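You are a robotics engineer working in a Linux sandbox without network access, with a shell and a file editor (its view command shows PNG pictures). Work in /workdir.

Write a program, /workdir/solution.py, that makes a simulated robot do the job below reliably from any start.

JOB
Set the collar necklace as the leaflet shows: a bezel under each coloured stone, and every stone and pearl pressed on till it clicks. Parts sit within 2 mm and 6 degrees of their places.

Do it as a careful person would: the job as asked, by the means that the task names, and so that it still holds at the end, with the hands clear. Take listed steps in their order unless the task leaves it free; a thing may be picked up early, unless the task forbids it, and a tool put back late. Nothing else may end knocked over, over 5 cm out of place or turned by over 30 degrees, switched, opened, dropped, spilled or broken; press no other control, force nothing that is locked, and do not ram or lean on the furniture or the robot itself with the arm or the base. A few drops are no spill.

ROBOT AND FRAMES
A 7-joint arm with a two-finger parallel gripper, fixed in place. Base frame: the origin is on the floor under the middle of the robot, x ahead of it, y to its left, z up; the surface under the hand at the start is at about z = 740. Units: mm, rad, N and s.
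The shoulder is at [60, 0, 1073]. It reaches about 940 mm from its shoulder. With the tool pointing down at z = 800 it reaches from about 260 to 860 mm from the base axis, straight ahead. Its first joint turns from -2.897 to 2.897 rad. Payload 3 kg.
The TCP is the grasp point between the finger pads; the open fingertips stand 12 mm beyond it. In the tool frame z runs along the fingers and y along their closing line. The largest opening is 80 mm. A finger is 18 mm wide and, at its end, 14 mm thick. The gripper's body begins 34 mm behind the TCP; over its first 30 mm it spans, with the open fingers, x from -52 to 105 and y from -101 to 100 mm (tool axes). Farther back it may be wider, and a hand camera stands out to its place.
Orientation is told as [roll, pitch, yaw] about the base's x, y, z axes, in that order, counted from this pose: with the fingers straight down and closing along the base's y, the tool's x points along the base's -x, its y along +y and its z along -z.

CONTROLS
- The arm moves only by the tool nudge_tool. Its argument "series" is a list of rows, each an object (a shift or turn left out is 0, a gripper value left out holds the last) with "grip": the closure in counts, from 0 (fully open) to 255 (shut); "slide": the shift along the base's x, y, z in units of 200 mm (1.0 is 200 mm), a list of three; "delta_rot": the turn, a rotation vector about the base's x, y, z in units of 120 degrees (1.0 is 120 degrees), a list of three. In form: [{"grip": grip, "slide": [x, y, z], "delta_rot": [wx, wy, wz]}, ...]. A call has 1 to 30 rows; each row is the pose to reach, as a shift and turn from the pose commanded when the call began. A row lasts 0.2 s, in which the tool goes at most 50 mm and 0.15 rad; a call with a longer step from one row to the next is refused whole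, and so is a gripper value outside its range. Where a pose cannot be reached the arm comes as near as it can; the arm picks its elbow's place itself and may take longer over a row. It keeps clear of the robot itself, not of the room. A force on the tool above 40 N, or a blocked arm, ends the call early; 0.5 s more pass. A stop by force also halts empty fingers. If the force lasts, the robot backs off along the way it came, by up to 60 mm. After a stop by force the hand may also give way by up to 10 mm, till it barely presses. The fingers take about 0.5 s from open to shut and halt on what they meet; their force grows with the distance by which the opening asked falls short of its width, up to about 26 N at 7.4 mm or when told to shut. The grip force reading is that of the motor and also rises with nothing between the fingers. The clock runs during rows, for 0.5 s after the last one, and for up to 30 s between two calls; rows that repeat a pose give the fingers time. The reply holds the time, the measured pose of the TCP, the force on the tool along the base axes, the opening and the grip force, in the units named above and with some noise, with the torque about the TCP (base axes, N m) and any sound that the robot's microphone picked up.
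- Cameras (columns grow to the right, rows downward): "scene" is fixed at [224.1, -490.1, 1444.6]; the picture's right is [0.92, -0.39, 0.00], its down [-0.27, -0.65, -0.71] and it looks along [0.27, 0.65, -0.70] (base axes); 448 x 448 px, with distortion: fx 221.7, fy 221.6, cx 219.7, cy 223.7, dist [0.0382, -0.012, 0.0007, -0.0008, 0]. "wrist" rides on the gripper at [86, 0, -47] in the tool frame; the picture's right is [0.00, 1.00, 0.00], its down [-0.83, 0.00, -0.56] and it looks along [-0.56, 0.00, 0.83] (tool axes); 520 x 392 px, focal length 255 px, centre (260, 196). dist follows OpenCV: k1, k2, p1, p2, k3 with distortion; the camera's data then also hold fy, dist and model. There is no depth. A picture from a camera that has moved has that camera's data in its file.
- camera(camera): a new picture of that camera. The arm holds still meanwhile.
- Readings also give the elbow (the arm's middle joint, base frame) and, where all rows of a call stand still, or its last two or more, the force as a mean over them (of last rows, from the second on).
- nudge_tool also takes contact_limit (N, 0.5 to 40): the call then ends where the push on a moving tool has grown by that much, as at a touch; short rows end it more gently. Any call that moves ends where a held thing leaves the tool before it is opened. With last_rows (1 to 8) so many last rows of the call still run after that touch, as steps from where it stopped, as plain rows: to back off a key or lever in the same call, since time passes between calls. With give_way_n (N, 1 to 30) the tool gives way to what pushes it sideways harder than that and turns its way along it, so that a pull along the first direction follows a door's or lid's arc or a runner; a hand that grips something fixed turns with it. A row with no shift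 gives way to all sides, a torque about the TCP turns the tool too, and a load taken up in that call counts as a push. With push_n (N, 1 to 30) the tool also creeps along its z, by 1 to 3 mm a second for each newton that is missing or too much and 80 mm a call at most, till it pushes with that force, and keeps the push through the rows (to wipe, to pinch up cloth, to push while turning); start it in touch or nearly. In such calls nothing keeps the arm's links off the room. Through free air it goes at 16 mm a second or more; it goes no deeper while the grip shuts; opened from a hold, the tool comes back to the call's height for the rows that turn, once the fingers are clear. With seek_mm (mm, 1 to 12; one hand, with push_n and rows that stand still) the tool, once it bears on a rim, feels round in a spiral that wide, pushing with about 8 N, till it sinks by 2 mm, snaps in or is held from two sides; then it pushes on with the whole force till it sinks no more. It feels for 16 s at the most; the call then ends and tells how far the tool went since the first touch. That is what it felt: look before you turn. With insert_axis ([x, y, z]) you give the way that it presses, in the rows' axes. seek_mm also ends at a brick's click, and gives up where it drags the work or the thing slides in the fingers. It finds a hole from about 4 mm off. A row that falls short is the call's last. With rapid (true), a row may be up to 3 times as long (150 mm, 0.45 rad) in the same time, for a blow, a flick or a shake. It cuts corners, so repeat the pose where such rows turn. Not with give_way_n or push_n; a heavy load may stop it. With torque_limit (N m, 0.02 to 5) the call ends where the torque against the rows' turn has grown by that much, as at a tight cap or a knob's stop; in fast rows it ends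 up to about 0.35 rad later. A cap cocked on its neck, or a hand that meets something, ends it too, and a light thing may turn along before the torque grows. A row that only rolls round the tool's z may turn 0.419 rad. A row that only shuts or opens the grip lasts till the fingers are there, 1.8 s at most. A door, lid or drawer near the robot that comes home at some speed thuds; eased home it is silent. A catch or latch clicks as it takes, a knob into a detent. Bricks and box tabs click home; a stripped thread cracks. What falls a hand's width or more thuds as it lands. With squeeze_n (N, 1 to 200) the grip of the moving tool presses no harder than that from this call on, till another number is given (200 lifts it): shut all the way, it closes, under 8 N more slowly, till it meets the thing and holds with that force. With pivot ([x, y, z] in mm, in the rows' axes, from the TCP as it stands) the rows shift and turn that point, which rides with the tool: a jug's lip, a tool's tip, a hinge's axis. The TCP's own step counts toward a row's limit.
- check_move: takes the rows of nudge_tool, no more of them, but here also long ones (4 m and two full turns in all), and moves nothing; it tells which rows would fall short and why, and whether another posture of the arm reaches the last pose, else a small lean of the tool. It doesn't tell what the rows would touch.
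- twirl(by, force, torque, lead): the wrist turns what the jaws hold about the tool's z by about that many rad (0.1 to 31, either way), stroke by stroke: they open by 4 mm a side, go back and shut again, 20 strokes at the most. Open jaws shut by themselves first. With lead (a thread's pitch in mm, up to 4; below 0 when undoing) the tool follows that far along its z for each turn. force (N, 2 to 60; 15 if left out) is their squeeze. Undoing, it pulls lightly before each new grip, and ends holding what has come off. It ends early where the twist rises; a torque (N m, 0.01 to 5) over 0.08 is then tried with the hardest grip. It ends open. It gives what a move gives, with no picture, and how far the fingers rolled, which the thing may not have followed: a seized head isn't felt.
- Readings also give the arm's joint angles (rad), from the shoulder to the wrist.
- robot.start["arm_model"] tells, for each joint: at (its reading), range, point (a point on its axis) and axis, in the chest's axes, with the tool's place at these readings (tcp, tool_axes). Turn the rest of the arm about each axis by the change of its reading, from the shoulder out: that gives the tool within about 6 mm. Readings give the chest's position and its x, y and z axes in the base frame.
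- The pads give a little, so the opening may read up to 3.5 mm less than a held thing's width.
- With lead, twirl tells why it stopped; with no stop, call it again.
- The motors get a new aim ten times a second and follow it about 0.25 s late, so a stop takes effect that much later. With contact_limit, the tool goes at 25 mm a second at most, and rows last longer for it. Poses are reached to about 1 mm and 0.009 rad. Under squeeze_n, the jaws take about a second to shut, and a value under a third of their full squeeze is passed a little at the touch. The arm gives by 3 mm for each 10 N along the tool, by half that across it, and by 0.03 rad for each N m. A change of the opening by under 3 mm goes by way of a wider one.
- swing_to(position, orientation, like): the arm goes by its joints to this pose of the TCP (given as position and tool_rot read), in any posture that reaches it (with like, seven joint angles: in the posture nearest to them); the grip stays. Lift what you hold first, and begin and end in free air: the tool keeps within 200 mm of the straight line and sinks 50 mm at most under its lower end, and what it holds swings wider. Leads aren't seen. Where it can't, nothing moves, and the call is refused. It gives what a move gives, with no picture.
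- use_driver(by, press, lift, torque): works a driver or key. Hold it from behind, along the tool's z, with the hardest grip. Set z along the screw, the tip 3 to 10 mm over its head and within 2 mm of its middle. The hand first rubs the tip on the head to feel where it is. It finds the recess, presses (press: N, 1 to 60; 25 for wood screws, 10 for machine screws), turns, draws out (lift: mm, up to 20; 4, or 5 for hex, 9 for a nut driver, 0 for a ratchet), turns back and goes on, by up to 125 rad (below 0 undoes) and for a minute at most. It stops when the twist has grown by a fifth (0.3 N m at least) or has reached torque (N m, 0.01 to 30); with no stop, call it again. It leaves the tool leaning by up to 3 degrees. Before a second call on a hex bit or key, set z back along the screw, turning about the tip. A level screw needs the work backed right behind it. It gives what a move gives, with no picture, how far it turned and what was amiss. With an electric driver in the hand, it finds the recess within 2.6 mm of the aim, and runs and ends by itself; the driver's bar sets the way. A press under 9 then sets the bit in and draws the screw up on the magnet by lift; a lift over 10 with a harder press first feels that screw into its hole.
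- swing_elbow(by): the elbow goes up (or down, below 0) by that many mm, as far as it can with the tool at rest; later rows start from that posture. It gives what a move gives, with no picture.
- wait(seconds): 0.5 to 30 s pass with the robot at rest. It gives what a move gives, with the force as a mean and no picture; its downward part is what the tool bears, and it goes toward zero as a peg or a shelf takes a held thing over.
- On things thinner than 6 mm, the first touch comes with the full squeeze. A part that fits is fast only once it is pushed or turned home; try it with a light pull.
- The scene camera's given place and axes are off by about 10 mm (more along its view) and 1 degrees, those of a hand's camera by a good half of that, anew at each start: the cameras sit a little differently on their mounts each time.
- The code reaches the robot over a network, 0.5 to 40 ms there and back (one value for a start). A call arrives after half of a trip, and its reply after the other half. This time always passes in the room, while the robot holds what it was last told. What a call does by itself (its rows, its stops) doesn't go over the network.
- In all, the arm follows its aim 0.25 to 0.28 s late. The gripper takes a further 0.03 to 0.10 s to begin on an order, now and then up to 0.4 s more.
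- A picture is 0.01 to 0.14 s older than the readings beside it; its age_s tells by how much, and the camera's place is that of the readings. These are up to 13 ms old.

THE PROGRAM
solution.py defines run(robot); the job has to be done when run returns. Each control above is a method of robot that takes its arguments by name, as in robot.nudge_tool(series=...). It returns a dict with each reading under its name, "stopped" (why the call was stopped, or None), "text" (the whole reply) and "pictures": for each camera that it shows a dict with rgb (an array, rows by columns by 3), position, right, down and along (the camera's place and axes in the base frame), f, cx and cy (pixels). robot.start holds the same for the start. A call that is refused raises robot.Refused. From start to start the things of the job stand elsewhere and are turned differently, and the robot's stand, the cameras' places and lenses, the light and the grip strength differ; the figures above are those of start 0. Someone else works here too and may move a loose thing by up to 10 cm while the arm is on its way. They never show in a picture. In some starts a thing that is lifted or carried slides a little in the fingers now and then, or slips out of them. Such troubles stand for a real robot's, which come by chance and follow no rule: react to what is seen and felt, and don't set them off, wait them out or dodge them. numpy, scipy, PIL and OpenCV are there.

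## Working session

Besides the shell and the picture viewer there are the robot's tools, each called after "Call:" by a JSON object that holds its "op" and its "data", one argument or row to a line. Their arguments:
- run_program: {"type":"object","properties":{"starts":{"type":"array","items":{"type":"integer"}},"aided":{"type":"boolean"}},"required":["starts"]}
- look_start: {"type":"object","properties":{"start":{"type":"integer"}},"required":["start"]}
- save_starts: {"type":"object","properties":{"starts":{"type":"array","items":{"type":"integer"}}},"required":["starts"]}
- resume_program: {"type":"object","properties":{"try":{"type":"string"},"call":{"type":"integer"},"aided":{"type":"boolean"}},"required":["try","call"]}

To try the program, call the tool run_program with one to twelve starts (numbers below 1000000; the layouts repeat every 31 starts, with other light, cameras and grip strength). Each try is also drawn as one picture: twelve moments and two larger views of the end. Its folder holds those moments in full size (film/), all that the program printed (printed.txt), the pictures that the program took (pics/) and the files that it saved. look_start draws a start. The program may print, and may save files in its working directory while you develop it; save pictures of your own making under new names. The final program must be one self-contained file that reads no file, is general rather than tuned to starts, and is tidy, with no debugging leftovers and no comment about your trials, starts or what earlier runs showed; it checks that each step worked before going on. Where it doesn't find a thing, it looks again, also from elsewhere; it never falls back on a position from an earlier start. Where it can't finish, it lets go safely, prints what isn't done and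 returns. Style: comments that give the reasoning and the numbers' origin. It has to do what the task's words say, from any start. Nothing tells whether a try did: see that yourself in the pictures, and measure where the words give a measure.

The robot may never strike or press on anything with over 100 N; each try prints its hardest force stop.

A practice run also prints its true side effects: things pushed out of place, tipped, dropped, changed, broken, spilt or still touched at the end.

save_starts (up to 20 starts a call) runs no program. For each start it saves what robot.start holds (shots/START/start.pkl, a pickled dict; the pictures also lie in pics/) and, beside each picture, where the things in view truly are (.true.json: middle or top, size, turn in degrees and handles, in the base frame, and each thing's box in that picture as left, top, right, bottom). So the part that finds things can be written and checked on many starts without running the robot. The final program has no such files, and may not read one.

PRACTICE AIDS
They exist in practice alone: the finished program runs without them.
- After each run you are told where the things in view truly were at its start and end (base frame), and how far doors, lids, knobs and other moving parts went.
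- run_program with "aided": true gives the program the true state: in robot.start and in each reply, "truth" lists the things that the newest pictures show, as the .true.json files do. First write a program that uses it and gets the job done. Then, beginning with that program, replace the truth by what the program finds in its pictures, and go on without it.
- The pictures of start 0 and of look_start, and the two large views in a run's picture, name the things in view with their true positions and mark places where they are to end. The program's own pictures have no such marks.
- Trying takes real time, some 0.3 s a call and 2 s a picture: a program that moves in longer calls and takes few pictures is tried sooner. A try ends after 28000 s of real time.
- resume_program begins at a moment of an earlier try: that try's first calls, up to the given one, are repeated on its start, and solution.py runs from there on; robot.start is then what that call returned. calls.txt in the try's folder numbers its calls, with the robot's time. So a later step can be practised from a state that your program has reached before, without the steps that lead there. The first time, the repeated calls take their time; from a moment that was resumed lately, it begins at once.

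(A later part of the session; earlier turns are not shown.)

```bash
cd /workdir; sed -n 860,1300p solution.py
```

```text
    def bearing(self, position):
        return np.arctan2(position[..., 1] - self.shoulder[1], position[..., 0] - self.shoulder[0])

    def stretch(self, position, axes):
        """From shoulder to wrist. The wrist is 207 mm up the tool and 88 mm across it, toward the
        shoulder; upper arm and forearm together are 719 mm long (all from the arm model)."""
        z = axes[..., 2]
        line = position - 207 * z - self.shoulder
        along = (line * z).sum(-1)
        return np.hypot(along, np.linalg.norm(line - along[..., None] * z, axis=-1) - 88)

    def wrist_allows(self, position, yaw):
        """The last joint allows -2.08 to 3.65 rad from the bearing; a margin is left for the elbow."""
        turn = yaw - self.bearing(position)
        return (turn > -1.85) & (turn < 3.4)

    def reaches(self, position, yaw, lean, stretch=705):
        length = self.stretch(position, tool_axes(yaw, lean))
        return (length < stretch) & (length > 215) & self.wrist_allows(position, yaw)

    def move(self, *goals, step=ROW_SHIFT, opening=None, rest=0, **options):
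        """Sets the opening in a row of its own, goes straight through the goals and rests for so many
        rows; False if the robot stopped or fell short on the way."""
        poses = [self.aim]
        for goal in goals:
            poses += poses[-1].steps_to(goal, step)
        poses += [poses[-1]] * rest
        counts = self.counts if opening is None else int(np.clip(round(255 * (1 - opening / 80)), 0, 255))
        if counts == self.counts:
            del poses[0]
        self.counts = counts
        while poses:
            # A rotation vector wraps at half a turn, so a call turns by less.
            n = next((k for k, pose in enumerate(poses) if k == CALL_ROWS or abs(pose.yaw - self.aim.yaw) > 2.8),
                     len(poses))
            if not self.call(poses[:n], options):
                return False
            poses = poses[n:]
        return True

    def call(self, poses, options):
        rows = [{"grip": self.counts,
                 "slide": ((pose.position - self.aim.position) / 200).tolist(),
                 "delta_rot": (Rotation.from_matrix(pose.axes @ self.aim.axes.T).as_rotvec() / (120 * DEG)).tolist()}
                for pose in poses]
        self.reading = self.robot.nudge_tool(series=rows, **options)
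        self.clicks += "snap" in str(self.reading.get("heard"))
        stopped, error = self.reading["stopped"], self.position - poses[-1].position
        # A row that is out of reach ends the call too, and what was reached becomes the commanded pose.
        arrived = not stopped and "out of reach" not in self.reading["text"] and np.linalg.norm(error) < 20
        if arrived and "push_n" not in options:
            # The arm's own error comes and goes; what lasts is an error of the tracked pose.
            self.aim = poses[-1].shifted(np.clip(0.2 * error, -2, 2))
            return True
        way = [self.aim] + poses
        fine = [pose for a, b in zip(way, way[1:]) for pose in [a] + a.steps_to(b, 0.2)]
        nearest = min(fine, key=lambda pose: np.linalg.norm(pose.position - self.position)
                      + 20 * np.linalg.norm(pose.axes - self.axes))
        self.aim = nearest if "on the row's line" in str(stopped) else self.measured(nearest.yaw)
        return arrived

    def is_twisted(self):
        """The elbow strays from move to move. With the third joint near a quarter turn the shoulder can flip
        over, and the first joint then soon meets its limit. The fifth joint tells the same of the wrist."""
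        angles = self.reading["joint angles"]
        return abs(angles[2]) > 0.9 or abs(angles[4]) > 1.5

    def untwist(self, pose):
        """Swings to that pose, high over the bench, in the posture with the elbow up and the wrist straight.
        If the swing is refused, the arm can still work as it is, and a later one is tried."""
        turn = Rotation.from_matrix(pose.axes @ tool_axes(0, 0).T).as_euler("xyz")
        bearing = float(self.bearing(pose.position))
        try:
            self.reading = self.robot.swing_to(position=pose.position.tolist(), orientation=turn.tolist(),
                                               like=[bearing, 0, 0, 2.2, 0, 1.3, bearing - pose.yaw])
        except self.robot.Refused:
            return
        self.aim = self.measured(pose.yaw) if self.reading["stopped"] else pose

    def trim(self, position, within):
        """Brings the TCP to the position, within (x, y, z) mm. The arm lands a few mm off its aim and keeps
        about two thirds of that error through a short move; its readings are true to 0.1 mm."""
        for _ in range(3):
            aim = Pose(position - 0.65 * (self.position - self.aim.position), self.aim.yaw, self.aim.lean)
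            if np.linalg.norm((position - self.position) / within) < 1 or not self.move(aim, contact_limit=4):
                break

    def look(self):
        picture = self.robot.camera(camera="wrist")["pictures"]["wrist"]
        return View(picture, self.mount, (self.position, self.axes, self.opening))


def hand_is_clear(room, positions, axes, opening, reach=0.0):
    """For each pose: do the hand, the fingers and a part that reaches so far past the fingertips
    pass over the map, with 12 mm to spare sideways for the corners that the arm cuts?"""
    fingers = np.vstack(both_fingers(FINGER, opening) + [[[x, 0, TIP + reach] for x in (-14, 0, 14)]])
    return room.clearance(positions, axes, np.vstack([HAND_BODY, fingers]), 12) > 7


def plan_route(arm, room, goal, opening, reach=0.0):
    """Waypoints to the goal, or None. The lowest way that is clear comes first, so that a part that
    slips has little height to fall; then ways that are higher or drawn back from the leaflet."""
    def drawn_back(pose, z, back):
        return pose.at_height(max(z, pose.position[2])).shifted(-back * room.collar.axes[:, 0])

    def clear(way):
        poses = [pose for a, b in zip(way, way[1:]) for pose in a.steps_to(b, 12)]
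        positions, axes = np.array([p.position for p in poses]), np.array([p.axes for p in poses])
        # Straight up from the start and straight down to the goal is the caller's to check.
        upright = [np.linalg.norm((positions - end.position)[:, :2], axis=1) < 0.5 for end in (way[0], way[-1])]
        alike = [np.abs(axes - end.axes).max((1, 2)) < 1e-6 for end in (way[0], way[-1])]
        exempt = (upright[0] & alike[0]) | (upright[1] & alike[1])
        stretch = arm.stretch(positions, axes)
        reached = (stretch < 717) & (stretch > 200)
        return (exempt | reached & hand_is_clear(room, positions, axes, opening, reach)).all()

    start, bench = arm.aim, room.collar.origin[2]
    for back_start, back_goal in ((0, 0), (60, 0), (0, 60), (60, 60), (130, 130), (220, 220)):
        for height in (0, 45, 55, 65, 75, 95, 130, 180):
            z = bench + height
            way = [start, drawn_back(start, z, 0), drawn_back(start, z, back_start),
                   drawn_back(goal, z, back_goal), drawn_back(goal, z, 0), goal]
            way = [start] + [b for a, b in zip(way, way[1:])
                             if np.abs(b.position - a.position).max() > 0.01 or np.abs(b.axes - a.axes).max() > 1e-6]
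            if len(way) == 1 or clear(way):
                return way[1:]
    return None


def viewpoints(arm, room, target, half, distance, slant, yaws, yaw_weight):
    """Poses that see the target and `half` mm round it about as asked, toward one of the yaws, and are
    reached and clear; the nearest to the wish first."""
    options = grid(np.arange(-120, 181, 15), np.arange(-20, 31, 10), np.arange(-5, 65, 5), [1, 1.25, 1.6])
    yaw, leans, slants = room.collar.yaw + options[:, 0] * DEG, options[:, 1] * DEG, options[:, 2] * DEG
    axes = tool_axes(yaw, leans)
    eyes = target - distance * options[:, 3:] * tool_axes(yaw, slants)[..., 2]
    positions = eyes - axes @ CAMERA_AT
    # The picture ends 37 degrees above the camera's axis, and the fingers begin 17 degrees below it.
    off_axis = slants - leans - CAMERA_SLANT
    good = np.flatnonzero(arm.reaches(positions, yaw, leans) & (off_axis > -25 * DEG) & (off_axis < 13 * DEG))
    good = good[hand_is_clear(room, positions[good] - 8 * UP, axes[good], 80)]
    cut_off = np.maximum(np.arctan2(half, distance * options[:, 3]) - off_axis - 37 * DEG, 0)
    off_wish = np.abs(slants - slant) + yaw_weight * np.abs(wrap(yaw[:, None] - yaws)).min(1) + options[:, 3]
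    effort = 0.5 * np.abs(leans) + 0.05 * np.abs(yaw - arm.aim.yaw)
    cost = off_wish + effort + 3 * cut_off + 2 * ~room.in_sight(eyes, target + 4 * UP)
    return [Pose(positions[k], yaw[k], leans[k]) for k in good[np.argsort(cost[good])][:12]]


# ---------------------------------------------------------------------------------------------
# Grips
# ---------------------------------------------------------------------------------------------

# With the fingertips on the bench, the gripper's body touches it just beyond the first lean and the
# camera just beyond the second.
LEAN_BACK, LEAN_FORWARD = -44 * DEG, 21 * DEG
# A part that is held within this of the tool's axis can go straight on to its stud.
TRUE_ENOUGH = 8 * DEG
# Where the cosine between its axis and the closing line is above this, the pads meet a part's ends.
BY_ENDS = 0.97
# Each finger opens by this much to let go: more than the arm strays as it rises, and room is short on the collar.
RELEASE_GAP = 3.0


class Hold:
    """A part in the hand: its centre and its axis in the tool's axes, and its width between the pads."""

    def __init__(self, kind, offset, axis, width):
        self.kind, self.shape, self.offset, self.axis, self.width = kind, KINDS[kind][0], offset, axis, width
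        self.upright_lean = np.arctan2(-axis[0], -axis[2])
        self.past_tips = offset[2] + self.shape.extent(axis[2]) - TIP
        grip_error = self.past_tips - self.shape.grip
        self.is_true = (-axis[2] > np.cos(TRUE_ENOUGH) and abs(axis[1]) < 0.09 and abs(offset[0]) < 5
                        and -1.5 < grip_error < self.shape.shoulder - self.shape.grip - 3)

    def position_for(self, foot, axes):
        """Where the TCP is when the part's lowest point is at the height of foot and its centre over it."""
        return foot + self.shape.extent(-(axes @ self.axis)[..., 2:]) * UP - axes @ self.offset


def swept_fingers(width, opening):
    """Points about 3 mm apart on the fingers' ends and sides, from the part's width out to the opening."""
    points = []
    for z in (TIP, 8, 4, 0, -6, -14, -24, -34):
        wide, thick = (np.interp(-z, -FINGER[::4, 2], FINGER[3::4, k]) for k in (0, 1))
        layer = spread((-wide, wide, 7), ((width - opening) / 2, thick, 7), [z])
        points.append(layer if z == TIP else layer[(np.abs(layer[:, 0]) == wide) | (layer[:, 1] == thick)])
    return np.vstack(both_fingers(np.vstack(points), opening))


def room_to_work(room, positions, axes, width, opening):
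    """For each pose: how far it must be raised to clear the map, and a cost for how tight it then is."""
    fingers = swept_fingers(width, opening)
    gaps = [room.clearance(positions, axes, fingers, margin) for margin in (1, 3, 6)]
    body = [room.clearance(positions, axes, HAND_BODY, margin) for margin in (3, 12)]
    lift = np.maximum(np.maximum(1.0 - gaps[0], 2.5 - body[0]), 0)
    return lift, 14 * (gaps[1] + lift < 0.5) + 4 * (gaps[2] + lift < 0.5) + 8 * (body[1] + lift < 2)


def bite_on(part, positions, axes):
    """For each pose: how many mm of the part's wall are on the pad that has less of it."""
    closing = axes[0, :, 1]
    sides = part.shape.radius * unit(closing - (closing @ part.axis) * part.axis)
    if abs(closing @ part.axis) > BY_ENDS:
        sides = 0 * sides
    line = part.centre + np.outer(np.linspace(0, part.shape.shoulder, 12) - part.shape.height / 2, part.axis)
    bites = []
    for wall in (line - sides, line + sides):
        x, _, z = np.moveaxis((wall - positions[:, None]) @ axes, -1, 0)
        bites.append((np.clip((TIP - z) / 2, 0, 1) * np.clip((9 - np.abs(x)) / 2, 0, 1)).mean(1))
    return np.minimum(*bites) * part.shape.shoulder


def plan_grasp(arm, room, part, failed_yaws, step=15, gaps=((4.0, 0), (2.2, 10))):
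    """The best (pose, opening, width) to take the part, or None. Best is to hold it along its axis.
    Next best is a hold from which it can be set down as nearly upright as may be. Costs are in
    degrees of tilt left over, or what is worth as much. step is that of the search in degrees; gaps are
    those between pad and part on the way down, each with its cost."""
    shape, lying = part.shape, abs(part.axis[2]) < 0.6
    yaws = arm.aim.yaw + np.arange(-240, 241, step) * DEG
    if abs(part.axis[2]) < 0.995:
        yaws = np.r_[yaws, np.arctan2(part.axis[1], part.axis[0]) + np.arange(-4, 6) * np.pi / 2]
    plans = []
    for yaw in yaws[arm.wrist_allows(part.centre, yaws)]:
        # Level pads can take a part by its wall or, when it lies on its side, by its ends.
        skew = abs(part.axis @ heading(yaw + np.pi / 2))
        by_ends, askew = skew > BY_ENDS, skew > (0.17 if lying else 0.5)
        along = np.arctan2(-part.axis @ heading(yaw), part.axis[2])
        leans = np.r_[np.arange(LEAN_BACK, LEAN_FORWARD + 12 * DEG, 0.54 * step * DEG), 0, np.clip(along, -0.6, 0.6)]
        leans, across = grid(leans, [-6, -3, 0, 3, 6]).T
        axes, to_upright = tool_axes(yaw, leans), wrap(leans - along)
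        aligned = np.abs(to_upright) < TRUE_ENOUGH
        depth = np.where(aligned, TIP + shape.grip - shape.height / 2, TIP - 6)
        positions = part.centre - axes[..., 0] * across[:, None] - axes[..., 2] * depth[:, None]
        width = shape.extent(skew) + shape.extent(-skew)
        for gap, price in gaps:
            lift, tight = room_to_work(room, positions, axes, width, width + 2 * gap)
            raised = positions + lift[:, None] * UP
            bite = bite_on(part, raised, axes)
            left_over = np.maximum(np.maximum(to_upright - LEAN_FORWARD, LEAN_BACK - to_upright), 0) / DEG
            tilt = 150 if by_ends else 250 if askew else left_over + 60 * skew + 0.2 * np.abs(to_upright) / DEG
            regrasp = 25 * ~(aligned & (skew < 0.09) & (lift < 1.5) & (np.abs(across) < 5))
            risk = (price + tight + 3 * np.maximum(5.5 - bite, 0) + 1.5 * np.abs(across)
                    + sum(40 * (abs(np.sin(yaw - failed)) < 0.35) for failed in failed_yaws))
            effort = 0.1 * np.abs(leans) / DEG + 3 * abs(yaw - arm.aim.yaw) + 2 * abs(yaw - room.collar.yaw)
            cost = tilt + regrasp + risk + effort
            for k in np.flatnonzero((bite > 1.8) & arm.reaches(raised, yaw, leans)):
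                plans.append((cost[k], raised[k], yaw, leans[k], width + 2 * gap, width))
    if not plans:
        return None
    _, position, yaw, lean, opening, width = min(plans, key=lambda plan: plan[0])
    return Pose(position, yaw, lean), opening, width


def plan_release(arm, room, hold, foot, leans, drop):
    """The best (cost, pose) to let the held part go at foot, from no more than drop mm over it, or None."""
    yaws, leans = grid(arm.aim.yaw + np.arange(-240, 241, 10) * DEG, leans).T
    axes = tool_axes(yaws, leans)
    positions = hold.position_for(foot, axes)
    lift, tight = room_to_work(room, positions, axes, hold.width, hold.width + 2 * RELEASE_GAP)
    positions += lift[:, None] * UP
    cost = (np.abs(wrap(leans - hold.upright_lean)) / DEG + 6 * lift + tight
            + 3 * np.abs(yaws - arm.aim.yaw) + 2 * np.abs(yaws - room.collar.yaw))
    good = np.flatnonzero((lift <= drop) & arm.reaches(positions, yaws, leans))
    if not len(good):
        return None
    k = good[cost[good].argmin()]
    return cost[k], Pose(positions[k], yaws[k], leans[k])


def free_spots(arm, room, near):
    """Level places beside the block, well inside the bench and the arm's reach, the nearest first."""
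    sideways = np.arange(190, 451, 15)
    spots = room.collar.to_base(grid(np.arange(FRONT_EDGE + 90, 40, 15), np.r_[-sideways, sideways], [0]))
    spots[:, 2] = room.under(spots)
    around = spots[:, None] + 18 * cone(UP, 90, 12)
    level = np.maximum(room.under(around, 14).max(1), spots[:, 2]) == room.under(around, -14).min(1)
    reached = arm.reaches(spots + 14 * UP, arm.bearing(spots), 0, 670) & (np.hypot(*spots[:, :2].T) > 380)
    spots = spots[level & reached]
    return spots[np.argsort(np.linalg.norm(spots - near, axis=1))]


def plan_set_down(arm, room, hold, away):
    """(pose, foot) to stand the held part on a free spot at least `away` mm from here, as upright as the
    hand can lean, or None."""
    # The part keeps the fingertips off the bench, so the hand may lean a little farther than when empty.
    utmost = np.clip(hold.upright_lean, LEAN_BACK - 4 * DEG, LEAN_FORWARD + 8 * DEG)
    leans = utmost * np.array([1, 0.9, 0.75, 0.55, 0.3])
    plans, tried = [], []
    for spot in free_spots(arm, room, arm.position):
        way = np.linalg.norm(spot - arm.position) / 40
        if any(way + 12 > cost for cost, _, _ in plans):
            break
        if way * 40 >= away and all(np.linalg.norm(spot - other) > 35 for other in tried):
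            tried.append(spot)
            plan = plan_release(arm, room, hold, spot, leans, 6)
            plans += [(plan[0] + way, plan[1], spot)] if plan else []
    return min(plans, key=lambda plan: plan[0])[1:] if plans else None


def plan_drag(arm, room, part, failed_yaws):
    """(pose, shift) for the shut fingertips to rest on a part that can't be grasped where it lies, and to
    draw it 30 mm to where it can; or None."""
    yaws, leans, across, along = grid(arm.aim.yaw + np.arange(-240, 241, 15) * DEG, np.arange(-40, 21, 20) * DEG,
                                      [-5, 0, 5], [-11, 0, 11]).T
    axes = tool_axes(yaws, leans)
    # An upright hand can touch with any point of its fingertips, a leaning one only with their lower edge.
    touch = np.column_stack([np.where(leans == 0, across, 9 * np.sign(leans)), along, np.full_like(along, TIP)])
    positions = part.centre + part.shape.extent(part.axis[2]) * UP - (axes @ touch[..., None])[..., 0]
    plain_cost = (20 * np.abs(leans) + np.hypot(across, along) / 2 + 3 * np.abs(yaws - arm.aim.yaw)
                  + sum(30 * (np.abs(yaws - failed) < 0.3) for failed in failed_yaws))
    good = np.flatnonzero(arm.reaches(positions, yaws, leans) & (room_to_work(room, positions, axes, 0, 0)[0] == 0))
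    good, plans = good[np.argsort(plain_cost[good])[:100]], []
    for shift in 30 * cone(UP, 90, 24) if len(good) else ():
        lift, tight = np.max([room_to_work(room, positions[good] + shift * t, axes[good], 0, 0) for t in (0.5, 1)], 0)
        # The part should meet nothing on its way, and not fall off the block.
        path = room.under(part.foot + shift * np.linspace(0.3, 1, 6)[:, None], 5) - part.foot[2]
        cost = np.where(lift == 0, plain_cost[good] + tight + 40 * (path.max() > 3) + 30 * (path.min() < -7), np.inf)
        plans.append((cost.min(), good[cost.argmin()], shift))
    for cost, k, shift in sorted(plans, key=lambda plan: plan[0]):
        if cost < np.inf and plan_grasp(arm, room, Part(part.kind, part.foot + shift, part.axis), []):
            return Pose(positions[k], yaws[k], leans[k]), shift
    return None


# ---------------------------------------------------------------------------------------------
# Keeping track of the workplace
# ---------------------------------------------------------------------------------------------

# The leaflet's steps in their order, as (kind, stud). Studs 0 to 6 are the outer row, 7 to 10 the inner.
STEPS = [(kind, stud) for kind, studs in (
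    ("large gold bezel", [3]), ("gold bezel", [1, 5]), ("silver bezel", [0, 2, 4, 6]),
    ("red stone", [3]), ("teal stone", [2, 4]), ("orange stone", [1, 5]), ("purple stone", [0, 6]),
    ("pearl", [7, 8, 9, 10])) for stud in studs]
# A stone or pearl that has clicked stands 3 mm over the plate.
SNAP_SEAT = PLATE_TOP + 3
# An outline scores 0.2 or more where its part is, and under 0 where it is not.
SHOWS = 0.12
# At this height the fingertips pass over the leaflet, the tallest thing on the bench.
SAFE_Z = BENCH_Z + 300
# Views of the studs as (turn, distance, slant, lean). Turning and leaning the hand between them
# tells an error of the camera's mount from a shift of the collar.
STUD_VIEWS = [(0, 230, 15, -20), (-60, 200, 15, -20), (-60, 190, 42, 10),
              (0, 175, 35, 0), (60, 190, 42, 10), (60, 200, 15, -20)]
# From 240 mm above these places (u, v) nearly all of the bench is seen twice.
SURVEY = [(-160, 220), (-160, 400), (-20, 400), (-20, 220), (80, 0),
          (-20, -220), (-20, -400), (-160, -400), (-160, -220)]


class Trouble(Exception):
    """A step went otherwise than planned. near are the places where a part may now lie unseen."""

    def __init__(self, message, *near):
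        super().__init__(message)
        self.near = near


class NoGrasp(Trouble):
    def __init__(self, part):
        super().__init__("the fingers can't take it where it lies")
        self.part = part


class CollarMoved(Trouble):
    def __init__(self):
        super().__init__("the collar is not where it was")


class Workplace:
    """Where everything is, with the looking that keeps it up to date and the moves that keep clear of it."""

    def __init__(self, arm):
        self.arm = arm
        self.collar = self.bench = self.hold = None
        self.loose, self.done = [], []
        self.surveys = 0

    def seat(self, kind, stud):
        height = PLATE_TOP if KINDS[kind][0].is_bezel else SNAP_SEAT
        return Part(kind, self.collar.to_base([*STUDS[stud, :2], height]))

    def of_kind(self, kind):
        return [part for part in self.loose if part.kind == kind]

    def wanted(self, kind):
        return sum(step[0] == kind and step not in self.done for step in STEPS)

    def is_likely(self, part):
        """False for a faint find where enough clearer ones of its kind are known."""
        clearer = sum(other.score > part.score for other in self.of_kind(part.kind))
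        return part.score > 0.5 or clearer < self.wanted(part.kind)

    def ground(self):
        """The map of all that a loose part may rest on."""
        return self.bench.with_parts(self.seat(*step) for step in self.done)

    def others(self, part):
        return [other for other in self.loose if other is not part and self.is_likely(other)]

    def room(self, without=None):
        """The map of all that the hand must keep clear of."""
        return self.ground().with_parts(self.others(without))

    def landmarks(self, studs):
        """What shows uppermost on each of these studs, for fit_collar."""
        marks = []
        for stud in studs:
            parts = [self.seat(*step) for step in self.done if step[1] == stud][-1:]
            marks += [(part.shape, self.collar.to_local(part.centre)) for part in parts]
            bare = [FLANGE, POST] if not parts else [POST] if parts[0].shape.is_bezel else []
            marks += [(shape, [*STUDS[stud, :2], height + shape.height / 2]) for shape, height in bare]
        return marks

    def move(self, *goals, **options):
        start, arrived = self.arm.position, self.arm.move(*goals, **options)
        # The opening reads up to 3.5 mm less than what is held.
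        if self.hold and self.arm.opening < self.hold.width - 5:
            self.hold = None
            # The loss is told only when the fingers have shut, up to 200 mm farther on.
            back = start - self.arm.position
            earlier = [self.arm.position + 170 * unit(back)] if np.linalg.norm(back) > 90 else []
            raise Trouble("the part slipped out of the fingers", self.arm.position, *earlier)
        return arrived

    def travel(self, *goals, **options):
        """A move through free air, where any stop is trouble."""
        if not self.move(*goals, **options) and self.arm.reading["stopped"]:
            raise Trouble(self.arm.reading["stopped"])

    def go(self, pose, room, opening=None, rest=0):
        """False if there is no clear way or the arm falls short."""
        reach = max(self.hold.past_tips, 0) if self.hold else 0
        route = plan_route(self.arm, room, pose, opening or self.arm.opening, reach)
        if route is not None:
            self.travel(*route, opening=opening, rest=rest)
        return route is not None and np.linalg.norm(self.arm.position - pose.position) < 12

    def look_from(self, *goals):
        """A picture may be 0.14 s older than the pose that comes with it, so the arm first comes to rest."""
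        self.travel(*goals, opening=80, rest=2)
        return self.arm.look()
```

```bash
cd /workdir; sed -n 1300,1752p solution.py
```

```text
        return self.arm.look()

    def see(self, target, distance, slant, yaws=None, half=0):
        """A list with a view of the target, taken toward one of the yaws if they are given; or an empty one."""
        room = self.room()
        wish = ([self.collar.yaw], 0.1) if yaws is None else (yaws, 1.0)
        for pose in viewpoints(self.arm, room, target, half, distance, slant * DEG, *wish):
            if self.go(pose, room, 80, rest=2):
                return [self.arm.look()]
        return []

    def rise_over(self, guess):
        """Goes high over that guess at the collar, by a way that needs no map, and untwists the arm there."""
        middle = guess.to_base([-60, 0, PLATE_TOP])
        pose = camera_pose(middle, 390, 20 * DEG, self.arm.bearing(middle), -15 * DEG)
        # Between 330 and 520 mm from the base the hand is clear of the robot and of the shelf on the wall.
        out = np.hypot(*pose.position[:2])
        position = np.r_[pose.position[:2] * np.clip(out, 330, 520) / out, max(pose.position[2], SAFE_Z)]
        pose = Pose(position, pose.yaw, pose.lean)
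        self.travel(self.arm.aim.at_height(max(self.arm.aim.position[2], SAFE_Z)))
        self.travel(pose)
        if self.arm.position[2] > SAFE_Z - 20:
            self.arm.untwist(pose)

    def mind_posture(self):
        if self.arm.is_twisted():
            self.rise_over(self.collar)

    def overlook(self, guess):
        self.rise_over(guess)
        return self.look_from()

    def stud_view(self, turn, distance, slant, lean):
        return self.look_from(camera_pose(self.collar.to_base([-70, 0, STUD_MIDDLE]), distance, slant * DEG,
                                          self.collar.yaw + turn * DEG, lean * DEG))

    def find_collar(self):
        """Goes over the likeliest guess, and then the next, till the studs show; returns that view."""
        guesses = [match_collar(View(picture)) for picture in self.arm.robot.start["pictures"].values()]
        guesses += [(0.3, Frame(*(560 * heading(bearing))[:2], BENCH_Z, bearing)) for bearing in (-0.8, 0, 0.8)]
        for _ in range(10):
            guesses.sort(key=lambda guess: guess[0])
            score, guess = guesses.pop()
            view = self.overlook(guess)
            closer, guess = match_collar(view)
            if guess:
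                # A shadow across the collar turns the guess, so the search spans two studs to either side.
                gold, self.collar = match_studs(view, guess, 45)
                # The studs score about 0.2, anything else under 0.05.
                if gold > 0.08:
                    return view
            guesses.append((min(closer, score - 0.2), guess or guesses[-1][1]))
        raise Trouble("the collar was not found")

    def calibrate(self):
        """Finds the collar and the camera's mount from the bare studs; returns the views taken."""
        arm = self.arm
        arm.mount = np.zeros(6)
        view = self.find_collar()
        sightings = [(view, find_studs(view, self.collar, 4))]
        for place in STUD_VIEWS:
            arm.mount, self.collar, _ = adjust(sightings, self.collar, arm.mount)
            view = self.stud_view(*place)
            sightings.append((view, find_studs(view, match_studs(view, self.collar, 6)[1], 4)))
        arm.mount, self.collar, _ = adjust(sightings, self.collar, arm.mount)
        sightings = [(view, find_studs(view, self.collar, 3)) for view, _ in sightings[1:]]
        arm.mount, self.collar, error = adjust(sightings, self.collar, arm.mount)
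        # The outer row alone would fit just as well when turned by one stud.
        seen = [stud for _, found in sightings for stud in found]
        if error > 1 or len(seen) < 30 or len(set(seen)) < len(STUDS) - 1:
            raise Trouble("the views of the studs don't agree")
        return [view for view, _ in sightings]

    def find_collar_again(self):
        """Follows a collar that may have been moved, with whatever is on it by now; returns the views taken."""
        view, marks = self.overlook(self.collar), self.landmarks(range(len(STUDS)))
        guesses = [self.collar] + [Frame(*guess.origin[:2], self.collar.origin[2], guess.yaw)
                                   for guess in match_collar(view)[1:] if guess]
        _, self.collar = max((fit_collar(view, guess, marks, 14, 1, np.arange(-7, 8) * DEG) for guess in guesses),
                             key=lambda fit: fit[0])
        views = [self.stud_view(*STUD_VIEWS[k]) for k in (0, 3)]
        for view in views:
            _, self.collar = fit_collar(view, self.collar, marks, 3, 0.2, np.arange(-6, 7) * DEG / 4)
        return views

    def survey(self, views):
        """Finds the leaflet, the boards and the loose parts. views are of the collar, from its front.
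        A later survey looks from other sides, and on the block too."""
        collar, turn = self.collar, (0, 30, -30)[self.surveys % 3] * DEG
        views = views + [self.look_from(Pose(collar.to_base([-40, 0, 250]), collar.yaw, 12 * DEG))]
        leaflet, _ = find_leaflet(views, collar)
        self.bench = fixed_things(collar, [], leaflet)
        sides = {-1: [], 0: [], 1: []}
        for u, v in SURVEY:
            sides[np.sign(v)] += self.see(collar.to_base([u, v, 0]), 240, 0, [collar.yaw + turn])
        self.bench = fixed_things(collar, [find_board(sides[k], collar, k)[0] for k in (-1, 1) if sides[k]], leaflet)
        self.loose = []
        whole_bench = collar.to_base(grid(np.arange(-192, 200, 32), np.arange(-592, 593, 32), [0]))
        self.scan(sum(sides.values(), views), whole_bench, on_block=self.surveys > 0)
        self.surveys += 1

    def on_block(self, part):
        return part.foot[2] - self.collar.origin[2] > BOARD_TOP + 8

    def is_loose(self, part, view):
        """False for a find that is only a part already set: at its place, or in line with it from the camera.
        A stone or pearl can lie on a set bezel, and so can another bezel that shows clearly beside its middle."""
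        for seat in (self.seat(*step) for step in self.done):
            apart = min(np.linalg.norm(np.cross(seat.centre - part.centre, line))
                        for line in (UP, unit(part.centre - view.eye)))
            can_overlap = seat.shape.is_bezel and (not part.shape.is_bezel or part.score > 0.5 and apart > 5)
            if apart < seat.shape.radius + 3 and not can_overlap:
                return False
        return True

    def scan(self, views, middles, on_block=False):
        """Brings what is known of the tiles round these middles up to date with the views."""
        ground = self.ground()

        def views_on(part):
            return views_of(views, ground, part.centre, 12) if on_block or not self.on_block(part) else []

        def is_stale(old):
            """Found anew, or in view and no longer showing."""
            near = [view for view in views_on(old) if not old.is_edge_on(view.eye)]
            # A place from the survey may be 2.4 mm out.
            is_gone = near and max(old.shows_in(view, 2.4) for view in near) < SHOWS
            return is_gone or any(new.covers(old.centre) for new in found)

        tiles = tiles_at(ground, middles, (PLATE_TOP + BEZEL.height if on_block else BOARD_TOP) + 3)
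        found = [part for part in find_parts(views, ground, tiles)
                 if any(self.is_loose(part, view) for view in views_on(part)[:1])]
        for part in found:
            # Glare can make gold look like silver, but nothing makes silver look like gold.
            if part.kind == "silver bezel" and any(gold.covers(part.centre) for gold in self.of_kind("gold bezel")):
                part.kind = "gold bezel"
        self.loose = distinct(found + [part for part in self.loose if not is_stale(part)])

    def inspect(self, point, distance, slant, half, on_block, yaws=None):
        """Looks at the square round the point afresh; returns the views."""
        views = self.see(point, distance, slant, yaws, half)
        self.scan(views, point + square(half, 32) @ self.collar.axes.T, on_block)
        return views


# ---------------------------------------------------------------------------------------------
# The job
# ---------------------------------------------------------------------------------------------

# From this far over a part the open fingers clear the block, and the camera sees the part past them.
HOVER = 48.0
# Standing up a part that lies on its head takes up to five of a step's tries.
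TRIES = 16


class Job(Workplace):
    def __init__(self, arm):
        super().__init__(arm)
        self.failures, self.doubted = [], set()

    def failed_yaws(self, part):
        """The hand's yaw at each failed try at that place; nan where it didn't come to a grasp."""
        return [yaw for centre, yaw in self.failures if part.covers(centre)]

    def search(self, kind):
        """For a kind that is missing: a slanting look at the finds of which there are too many, since one
        may have been misjudged, and then a look at the whole bench."""
        surplus = [part for part in self.loose if len(self.of_kind(part.kind)) > self.wanted(part.kind)]
        for part in sorted(surplus, key=lambda part: part.score)[:5]:
            self.inspect(part.centre, 150, 35, 32, self.on_block(part))
            if self.of_kind(kind):
                return
        self.survey(self.find_collar_again())

    def choose(self, kind):
        """A sure and near part of that kind. But first whatever has fallen on the block, as it may be in the way."""
        parts = [part for part in self.others(None)
                 if self.on_block(part) and part.score > 0.3 and len(self.failed_yaws(part)) < 6]
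        if not parts and not self.of_kind(kind):
            self.search(kind)
        parts = parts or self.of_kind(kind)
        if not parts:
            raise Trouble("none was found")
        return min(parts, key=lambda part: np.linalg.norm(part.centre - self.arm.position) / 1000
                   - 3 * min(part.score, 0.5) + len(self.failed_yaws(part)))

    def locate(self, chosen):
        """(part, close views of it), if it is still where it was seen."""
        slant, yaws = 12, None
        if chosen.shape.is_bezel and abs(chosen.axis[2]) < 0.75:
            # It leans steeply on something, and is best seen from the side that it faces.
            slant, yaws = 40, [np.arctan2(-chosen.axis[1], -chosen.axis[0]) + np.pi * (chosen.axis[2] < 0)]
        views = self.inspect(chosen.centre, 150, slant, 48, self.on_block(chosen), yaws)
        for part in self.of_kind(chosen.kind):
            if views and np.linalg.norm(part.centre - chosen.centre) < 20:
                return part, views
        self.failures.append((chosen.centre, np.nan))
        raise Trouble(f"the {chosen.kind} is not where it was seen", chosen.centre)

    def study(self, part, views):
        """The part as fitted to the views. The last of them must still show it."""
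        self.loose.remove(part)
        ground = self.ground()
        views = [view for view in views if views_of([view], ground, part.centre, 8)]
        views = ([view for view in views if not part.is_edge_on(view.eye)] or views)[-3:]
        seen = identify(views, part.centre, 4, ground) if views else None
        if not seen or seen.shows_in(views[-1]) < SHOWS or not self.is_loose(seen, views[-1]):
            self.failures.append((part.centre, np.nan))
            raise Trouble("it is no longer there", part.centre)
        self.loose.append(seen)
        if seen.kind != part.kind:
            raise Trouble(f"from close by it is a {seen.kind}")
        return seen

    def plan_for(self, part):
        """(pose, opening, width) of a grasp. In a tight place the search is finer."""
        arm, room, failed = self.arm, self.room(part), self.failed_yaws(part)
        plan = (plan_grasp(arm, room, part, failed)
                or plan_grasp(arm, room, part, failed, step=4, gaps=((2.2, 0), (1.5, 10))))
        if not plan:
            self.failures.append((part.centre, np.nan))
            raise NoGrasp(part)
        return plan

    def hover(self, part):
        """A list with the view from over the planned grasp, or from elsewhere if the block hides the part."""
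        if self.go(self.plan_for(part)[0].shifted(HOVER * UP), self.room(part), 80, rest=2):
            views = views_of([self.arm.look()], self.ground(), part.centre, 8)
            if views:
                return views
        return self.see(part.centre, 140, 40)

    def pick(self, part, views):
        arm = self.arm
        views = views + self.hover(part)
        part = self.study(part, views)
        if part.tilt > 50 * DEG and not part.shape.is_bezel:
            # Only a look along its axis tells the socket's end from the dome's.
            along = np.arctan2(part.axis[1], part.axis[0])
            part = self.study(part, views + self.see(part.centre, 130, 55, [along, along + np.pi]))
        pose, opening, width = self.plan_for(part)
        over = pose.shifted((part.shape.height + 4) * UP)
        self.failures.append((part.centre, pose.yaw))
        if not self.go(over, self.room(), opening):
            raise Trouble("the arm doesn't get there")
        arm.trim(over.position, (0.6, 0.6, 2))
        if self.move(pose, step=4, contact_limit=4):
            arm.trim(pose.position, (1.5, 1.5, 0.9))
        # A touch at the very end is only the ground, which the fingertips were to pass by 1 mm.
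        if arm.reading["stopped"] and arm.position[2] > pose.position[2] + 1.5:
            raise Trouble("the fingers met something on the way down", part.centre)
        self.move(opening=0, rest=1)
        self.loose.remove(part)
        if not width - 4 < arm.opening < width + 2:
            shut = arm.opening
            self.move(opening=opening)
            raise Trouble(f"the fingers shut to {shut:.0f} mm, not {width:.0f}", part.centre)
        self.failures.pop()
        # The pads bring the part to the middle between them.
        offset = (part.centre - arm.position) @ arm.axes * [1, 0, 1]
        self.hold = Hold(part.kind, offset, part.axis @ arm.axes, width)

    def let_go(self):
        opening, self.hold = self.hold.width + RELEASE_GAP * 2, None
        self.move(opening=opening)
        self.travel(self.arm.aim.shifted(HOVER * UP), rest=2)

    def set_down(self, away=0.0):
        """Stands the held part on a free spot, to be taken up again later or with a better grip."""
        kind, room = self.hold.kind, self.room()
        plan = plan_set_down(self.arm, room, self.hold, away)
        if not plan or not self.go(plan[0].shifted(12 * UP), room):
            raise Trouble("there is no way to set it down")
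        pose, foot = plan
        self.move(pose, step=3, contact_limit=3)
        self.loose.append(Part(kind, foot, score=1.0))
        self.let_go()

    def make_room(self, part):
        """Takes away the loose neighbour that is in the fingers' way, or else draws the part out of its corner."""
        arm, others = self.arm, self.others(part)
        if others and plan_grasp(arm, self.ground(), part, [], step=4):
            neighbour = min(others, key=lambda other: np.linalg.norm(other.centre - part.centre))
            self.pick(neighbour, self.see(neighbour.centre, 150, 12))
            self.set_down(away=150)
            return
        plan = plan_drag(arm, self.room(part), part, self.failed_yaws(part))
        if not plan or not self.go(plan[0].shifted(10 * UP), self.room(), opening=0):
            raise Trouble("the hand can't get at it")
        pose, shift = plan
        self.failures.append((part.centre, pose.yaw))
        arm.trim(pose.position + 10 * UP, (0.6, 0.6, 2))
        self.move(pose.shifted(-4 * UP), step=2.5, contact_limit=3)
        # Aimed 1.5 mm too deep, the arm bears on the part with about 5 N, and sinks no farther if it escapes.
        bearing = arm.aim.shifted(-1.5 * UP)
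        self.move(bearing, bearing.shifted(shift), step=4, contact_limit=12)
        self.travel(arm.aim.shifted(HOVER * UP))
        self.inspect(part.centre + shift, 200, 12, 80, on_block=True)

    def check_over(self, stud):
        """One picture from over the stud tells just where the collar is, and that the bezel is still on.
        The hand's shadow may be all that is wrong, so a doubt that a good look has settled is not raised again."""
        view = self.arm.look()
        near = np.flatnonzero(np.linalg.norm(STUDS - STUDS[stud], axis=1) < 70)
        score, collar = fit_collar(view, self.collar, self.landmarks(near), 4, 0.2, [0])
        if score >= SHOWS:
            self.collar = collar
        elif stud not in self.doubted:
            self.doubted.add(stud)
            raise CollarMoved()
        for step in [step for step in self.done if step[1] == stud and step not in self.doubted]:
            if self.seat(*step).shows_in(view, 1.5) < SHOWS:
                self.doubted.add(step)
                self.done.remove(step)
                raise Trouble("the bezel doesn't show on its stud", self.arm.position)

    def press(self, seat):
        """Lowers the held part on to its stud; True if a bezel is down on the plate or another part has clicked."""
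        arm, clicks = self.arm, self.arm.clicks
        home = Pose(self.hold.position_for(seat.foot, arm.axes), arm.aim.yaw, arm.aim.lean)

        def is_home():
            # On top of the post a bezel would be 8.5 mm high. On the flange it is 2, and settles when let go.
            # A click from 10 mm up would be that of another part, lying under this one.
            height = arm.position[2] - home.position[2]
            return height < 5.5 if seat.shape.is_bezel else arm.clicks > clicks and height < 10

        over = home.shifted((self.collar.origin[2] + STUD_TOP + 2.5 - seat.foot[2]) * UP)
        if not self.move(over, step=5, contact_limit=4):
            # The part has slid down in the fingers, and meets the stud early.
            over = over.at_height(arm.position[2] + 3)
        arm.trim(over.position, (0.35, 0.35, 1.5))
        # The snap takes about 3 N. The arm gives by 3 mm for 10 N, so it is aimed that much too deep.
        # A bezel needs no force, and meets the hard plate at half the speed.
        deeper, step = (1, 1.25) if seat.shape.is_bezel else (3, 2.5)
        self.move(home.shifted(0.4 * (arm.aim.position - over.position) - deeper * UP), step=step, contact_limit=9)
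        if not is_home():
            self.move(rest=3, push_n=10, seek_mm=3, insert_axis=[0, 0, -1])
        return is_home()

    def lies_flat(self, seat, views):
        seen = refined(seat, views, (0.6, 3), (0.25, 1.5))
        return seen.score > 0.2 and np.linalg.norm(seen.centre - seat.centre) < 2 and seen.tilt < 8 * DEG

    def set_on(self, stud):
        step, room = (self.hold.kind, stud), self.room()
        place = self.seat(*step).foot
        plan = plan_release(self.arm, room, self.hold, place, [self.hold.upright_lean], 1.0)
        if not plan:
            raise Trouble("this grip leaves no room at the stud", place)
        for _ in range(2):
            # From here the camera sees the stud under the part.
            if not self.go(plan[1].shifted(28 * UP), room, rest=2):
                raise Trouble("the arm doesn't get to the stud")
            self.check_over(stud)
            if self.press(self.seat(*step)):
                break
        else:
            raise Trouble("it doesn't go on", place)
        seat = self.seat(*step)
        self.done.append(step)
        self.let_go()
        # A click is proof enough. A bezel is only laid on, so it is looked at, twice if in doubt.
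        if seat.shape.is_bezel:
            views = [self.arm.look()]
            if not self.lies_flat(seat, views) and not self.lies_flat(seat, views + self.see(seat.centre, 150, 12)):
                self.done.remove(step)
                raise Trouble("it doesn't lie flat on the plate", seat.centre)

    def attempt(self, kind, stud):
        self.mind_posture()
        try:
            self.pick(*self.locate(self.choose(kind)))
        except NoGrasp as trouble:
            print(f"{kind} for stud {stud}: {trouble}")
            self.make_room(trouble.part)
            return
        if self.hold.kind == kind and self.hold.is_true:
            self.set_on(stud)
            self.failures = []
        else:
            self.set_down()

    def recover(self, trouble, afresh=False):
        """Gets the hand clear and empty, and looks for what may have moved, or at everything afresh."""
        self.move(self.arm.aim.at_height(max(self.arm.position[2], self.collar.origin[2] + 75)))
        self.mind_posture()
        if self.hold:
            self.set_down()
        if afresh or isinstance(trouble, CollarMoved):
            self.survey(self.find_collar_again())
            return
        for place in trouble.near:
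            # Someone may have moved a part by 100 mm, and what falls may roll as far.
            self.inspect(np.r_[place[:2], self.collar.origin[2]], 250, 12, 112, on_block=True)

    def next_step(self, tries):
        """The first step still to do. A stone waits for its bezel, which couldn't go on after it."""
        for k, step in enumerate(STEPS):
            under = [other for other in STEPS[:k] if other[1] == step[1]]
            if step not in self.done and tries[step] < TRIES and all(other in self.done for other in under):
                return step

    def get_ready(self):
        for _ in range(3):
            try:
                views = self.calibrate()
                self.survey([views[0], views[3]])
                return
            except Trouble as trouble:
                print(f"Looking again: {trouble}")
        raise Trouble("the workplace could not be made out")

    def work(self):
        self.get_ready()
        tries, trouble = dict.fromkeys(STEPS, 0), None
        while step := self.next_step(tries):
            tries[step] += 1
            try:
                if trouble:
                    self.recover(trouble, afresh=tries[step] % 5 == 0)
                trouble = None
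                self.attempt(*step)
            except (Trouble, self.arm.robot.Refused) as error:
                print(f"{step[0]} for stud {step[1]}: {error}")
                trouble = error if isinstance(error, Trouble) else Trouble("refused")
        if trouble:
            self.recover(trouble)

    def finish(self):
        """Says what isn't done, leaves the hand empty and clear, and checks the work in a last look."""
        for kind, stud in (step for step in STEPS if step not in self.done):
            print(f"Not done: {kind} on stud {stud}.")
        print(f"{len(self.done)} of {len(STEPS)} parts are set.")
        if self.hold:
            self.move(self.arm.aim.at_height(self.collar.origin[2]), step=4, contact_limit=3)
            self.let_go()
        views = self.find_collar_again() if self.done else []
        self.move(self.arm.aim.at_height(max(self.arm.position[2], SAFE_Z)))
        uppermost = {stud: self.seat(kind, stud) for kind, stud in self.done}
        for stud, seat in uppermost.items():
            if max(seat.shows_in(view, 1.5) - seat.colour_error([view]) for view in views) < SHOWS:
                print(f"The last look doesn't confirm the {seat.kind} on stud {stud}.")


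def run(robot):
    job = Job(Arm(robot))
    for phase in (job.work, job.finish):
        # Whatever ends the work, the hand must still be left empty and clear.
        try:
            phase()
        except Exception as error:
            print(f"Can't go on: {error!r}")
```

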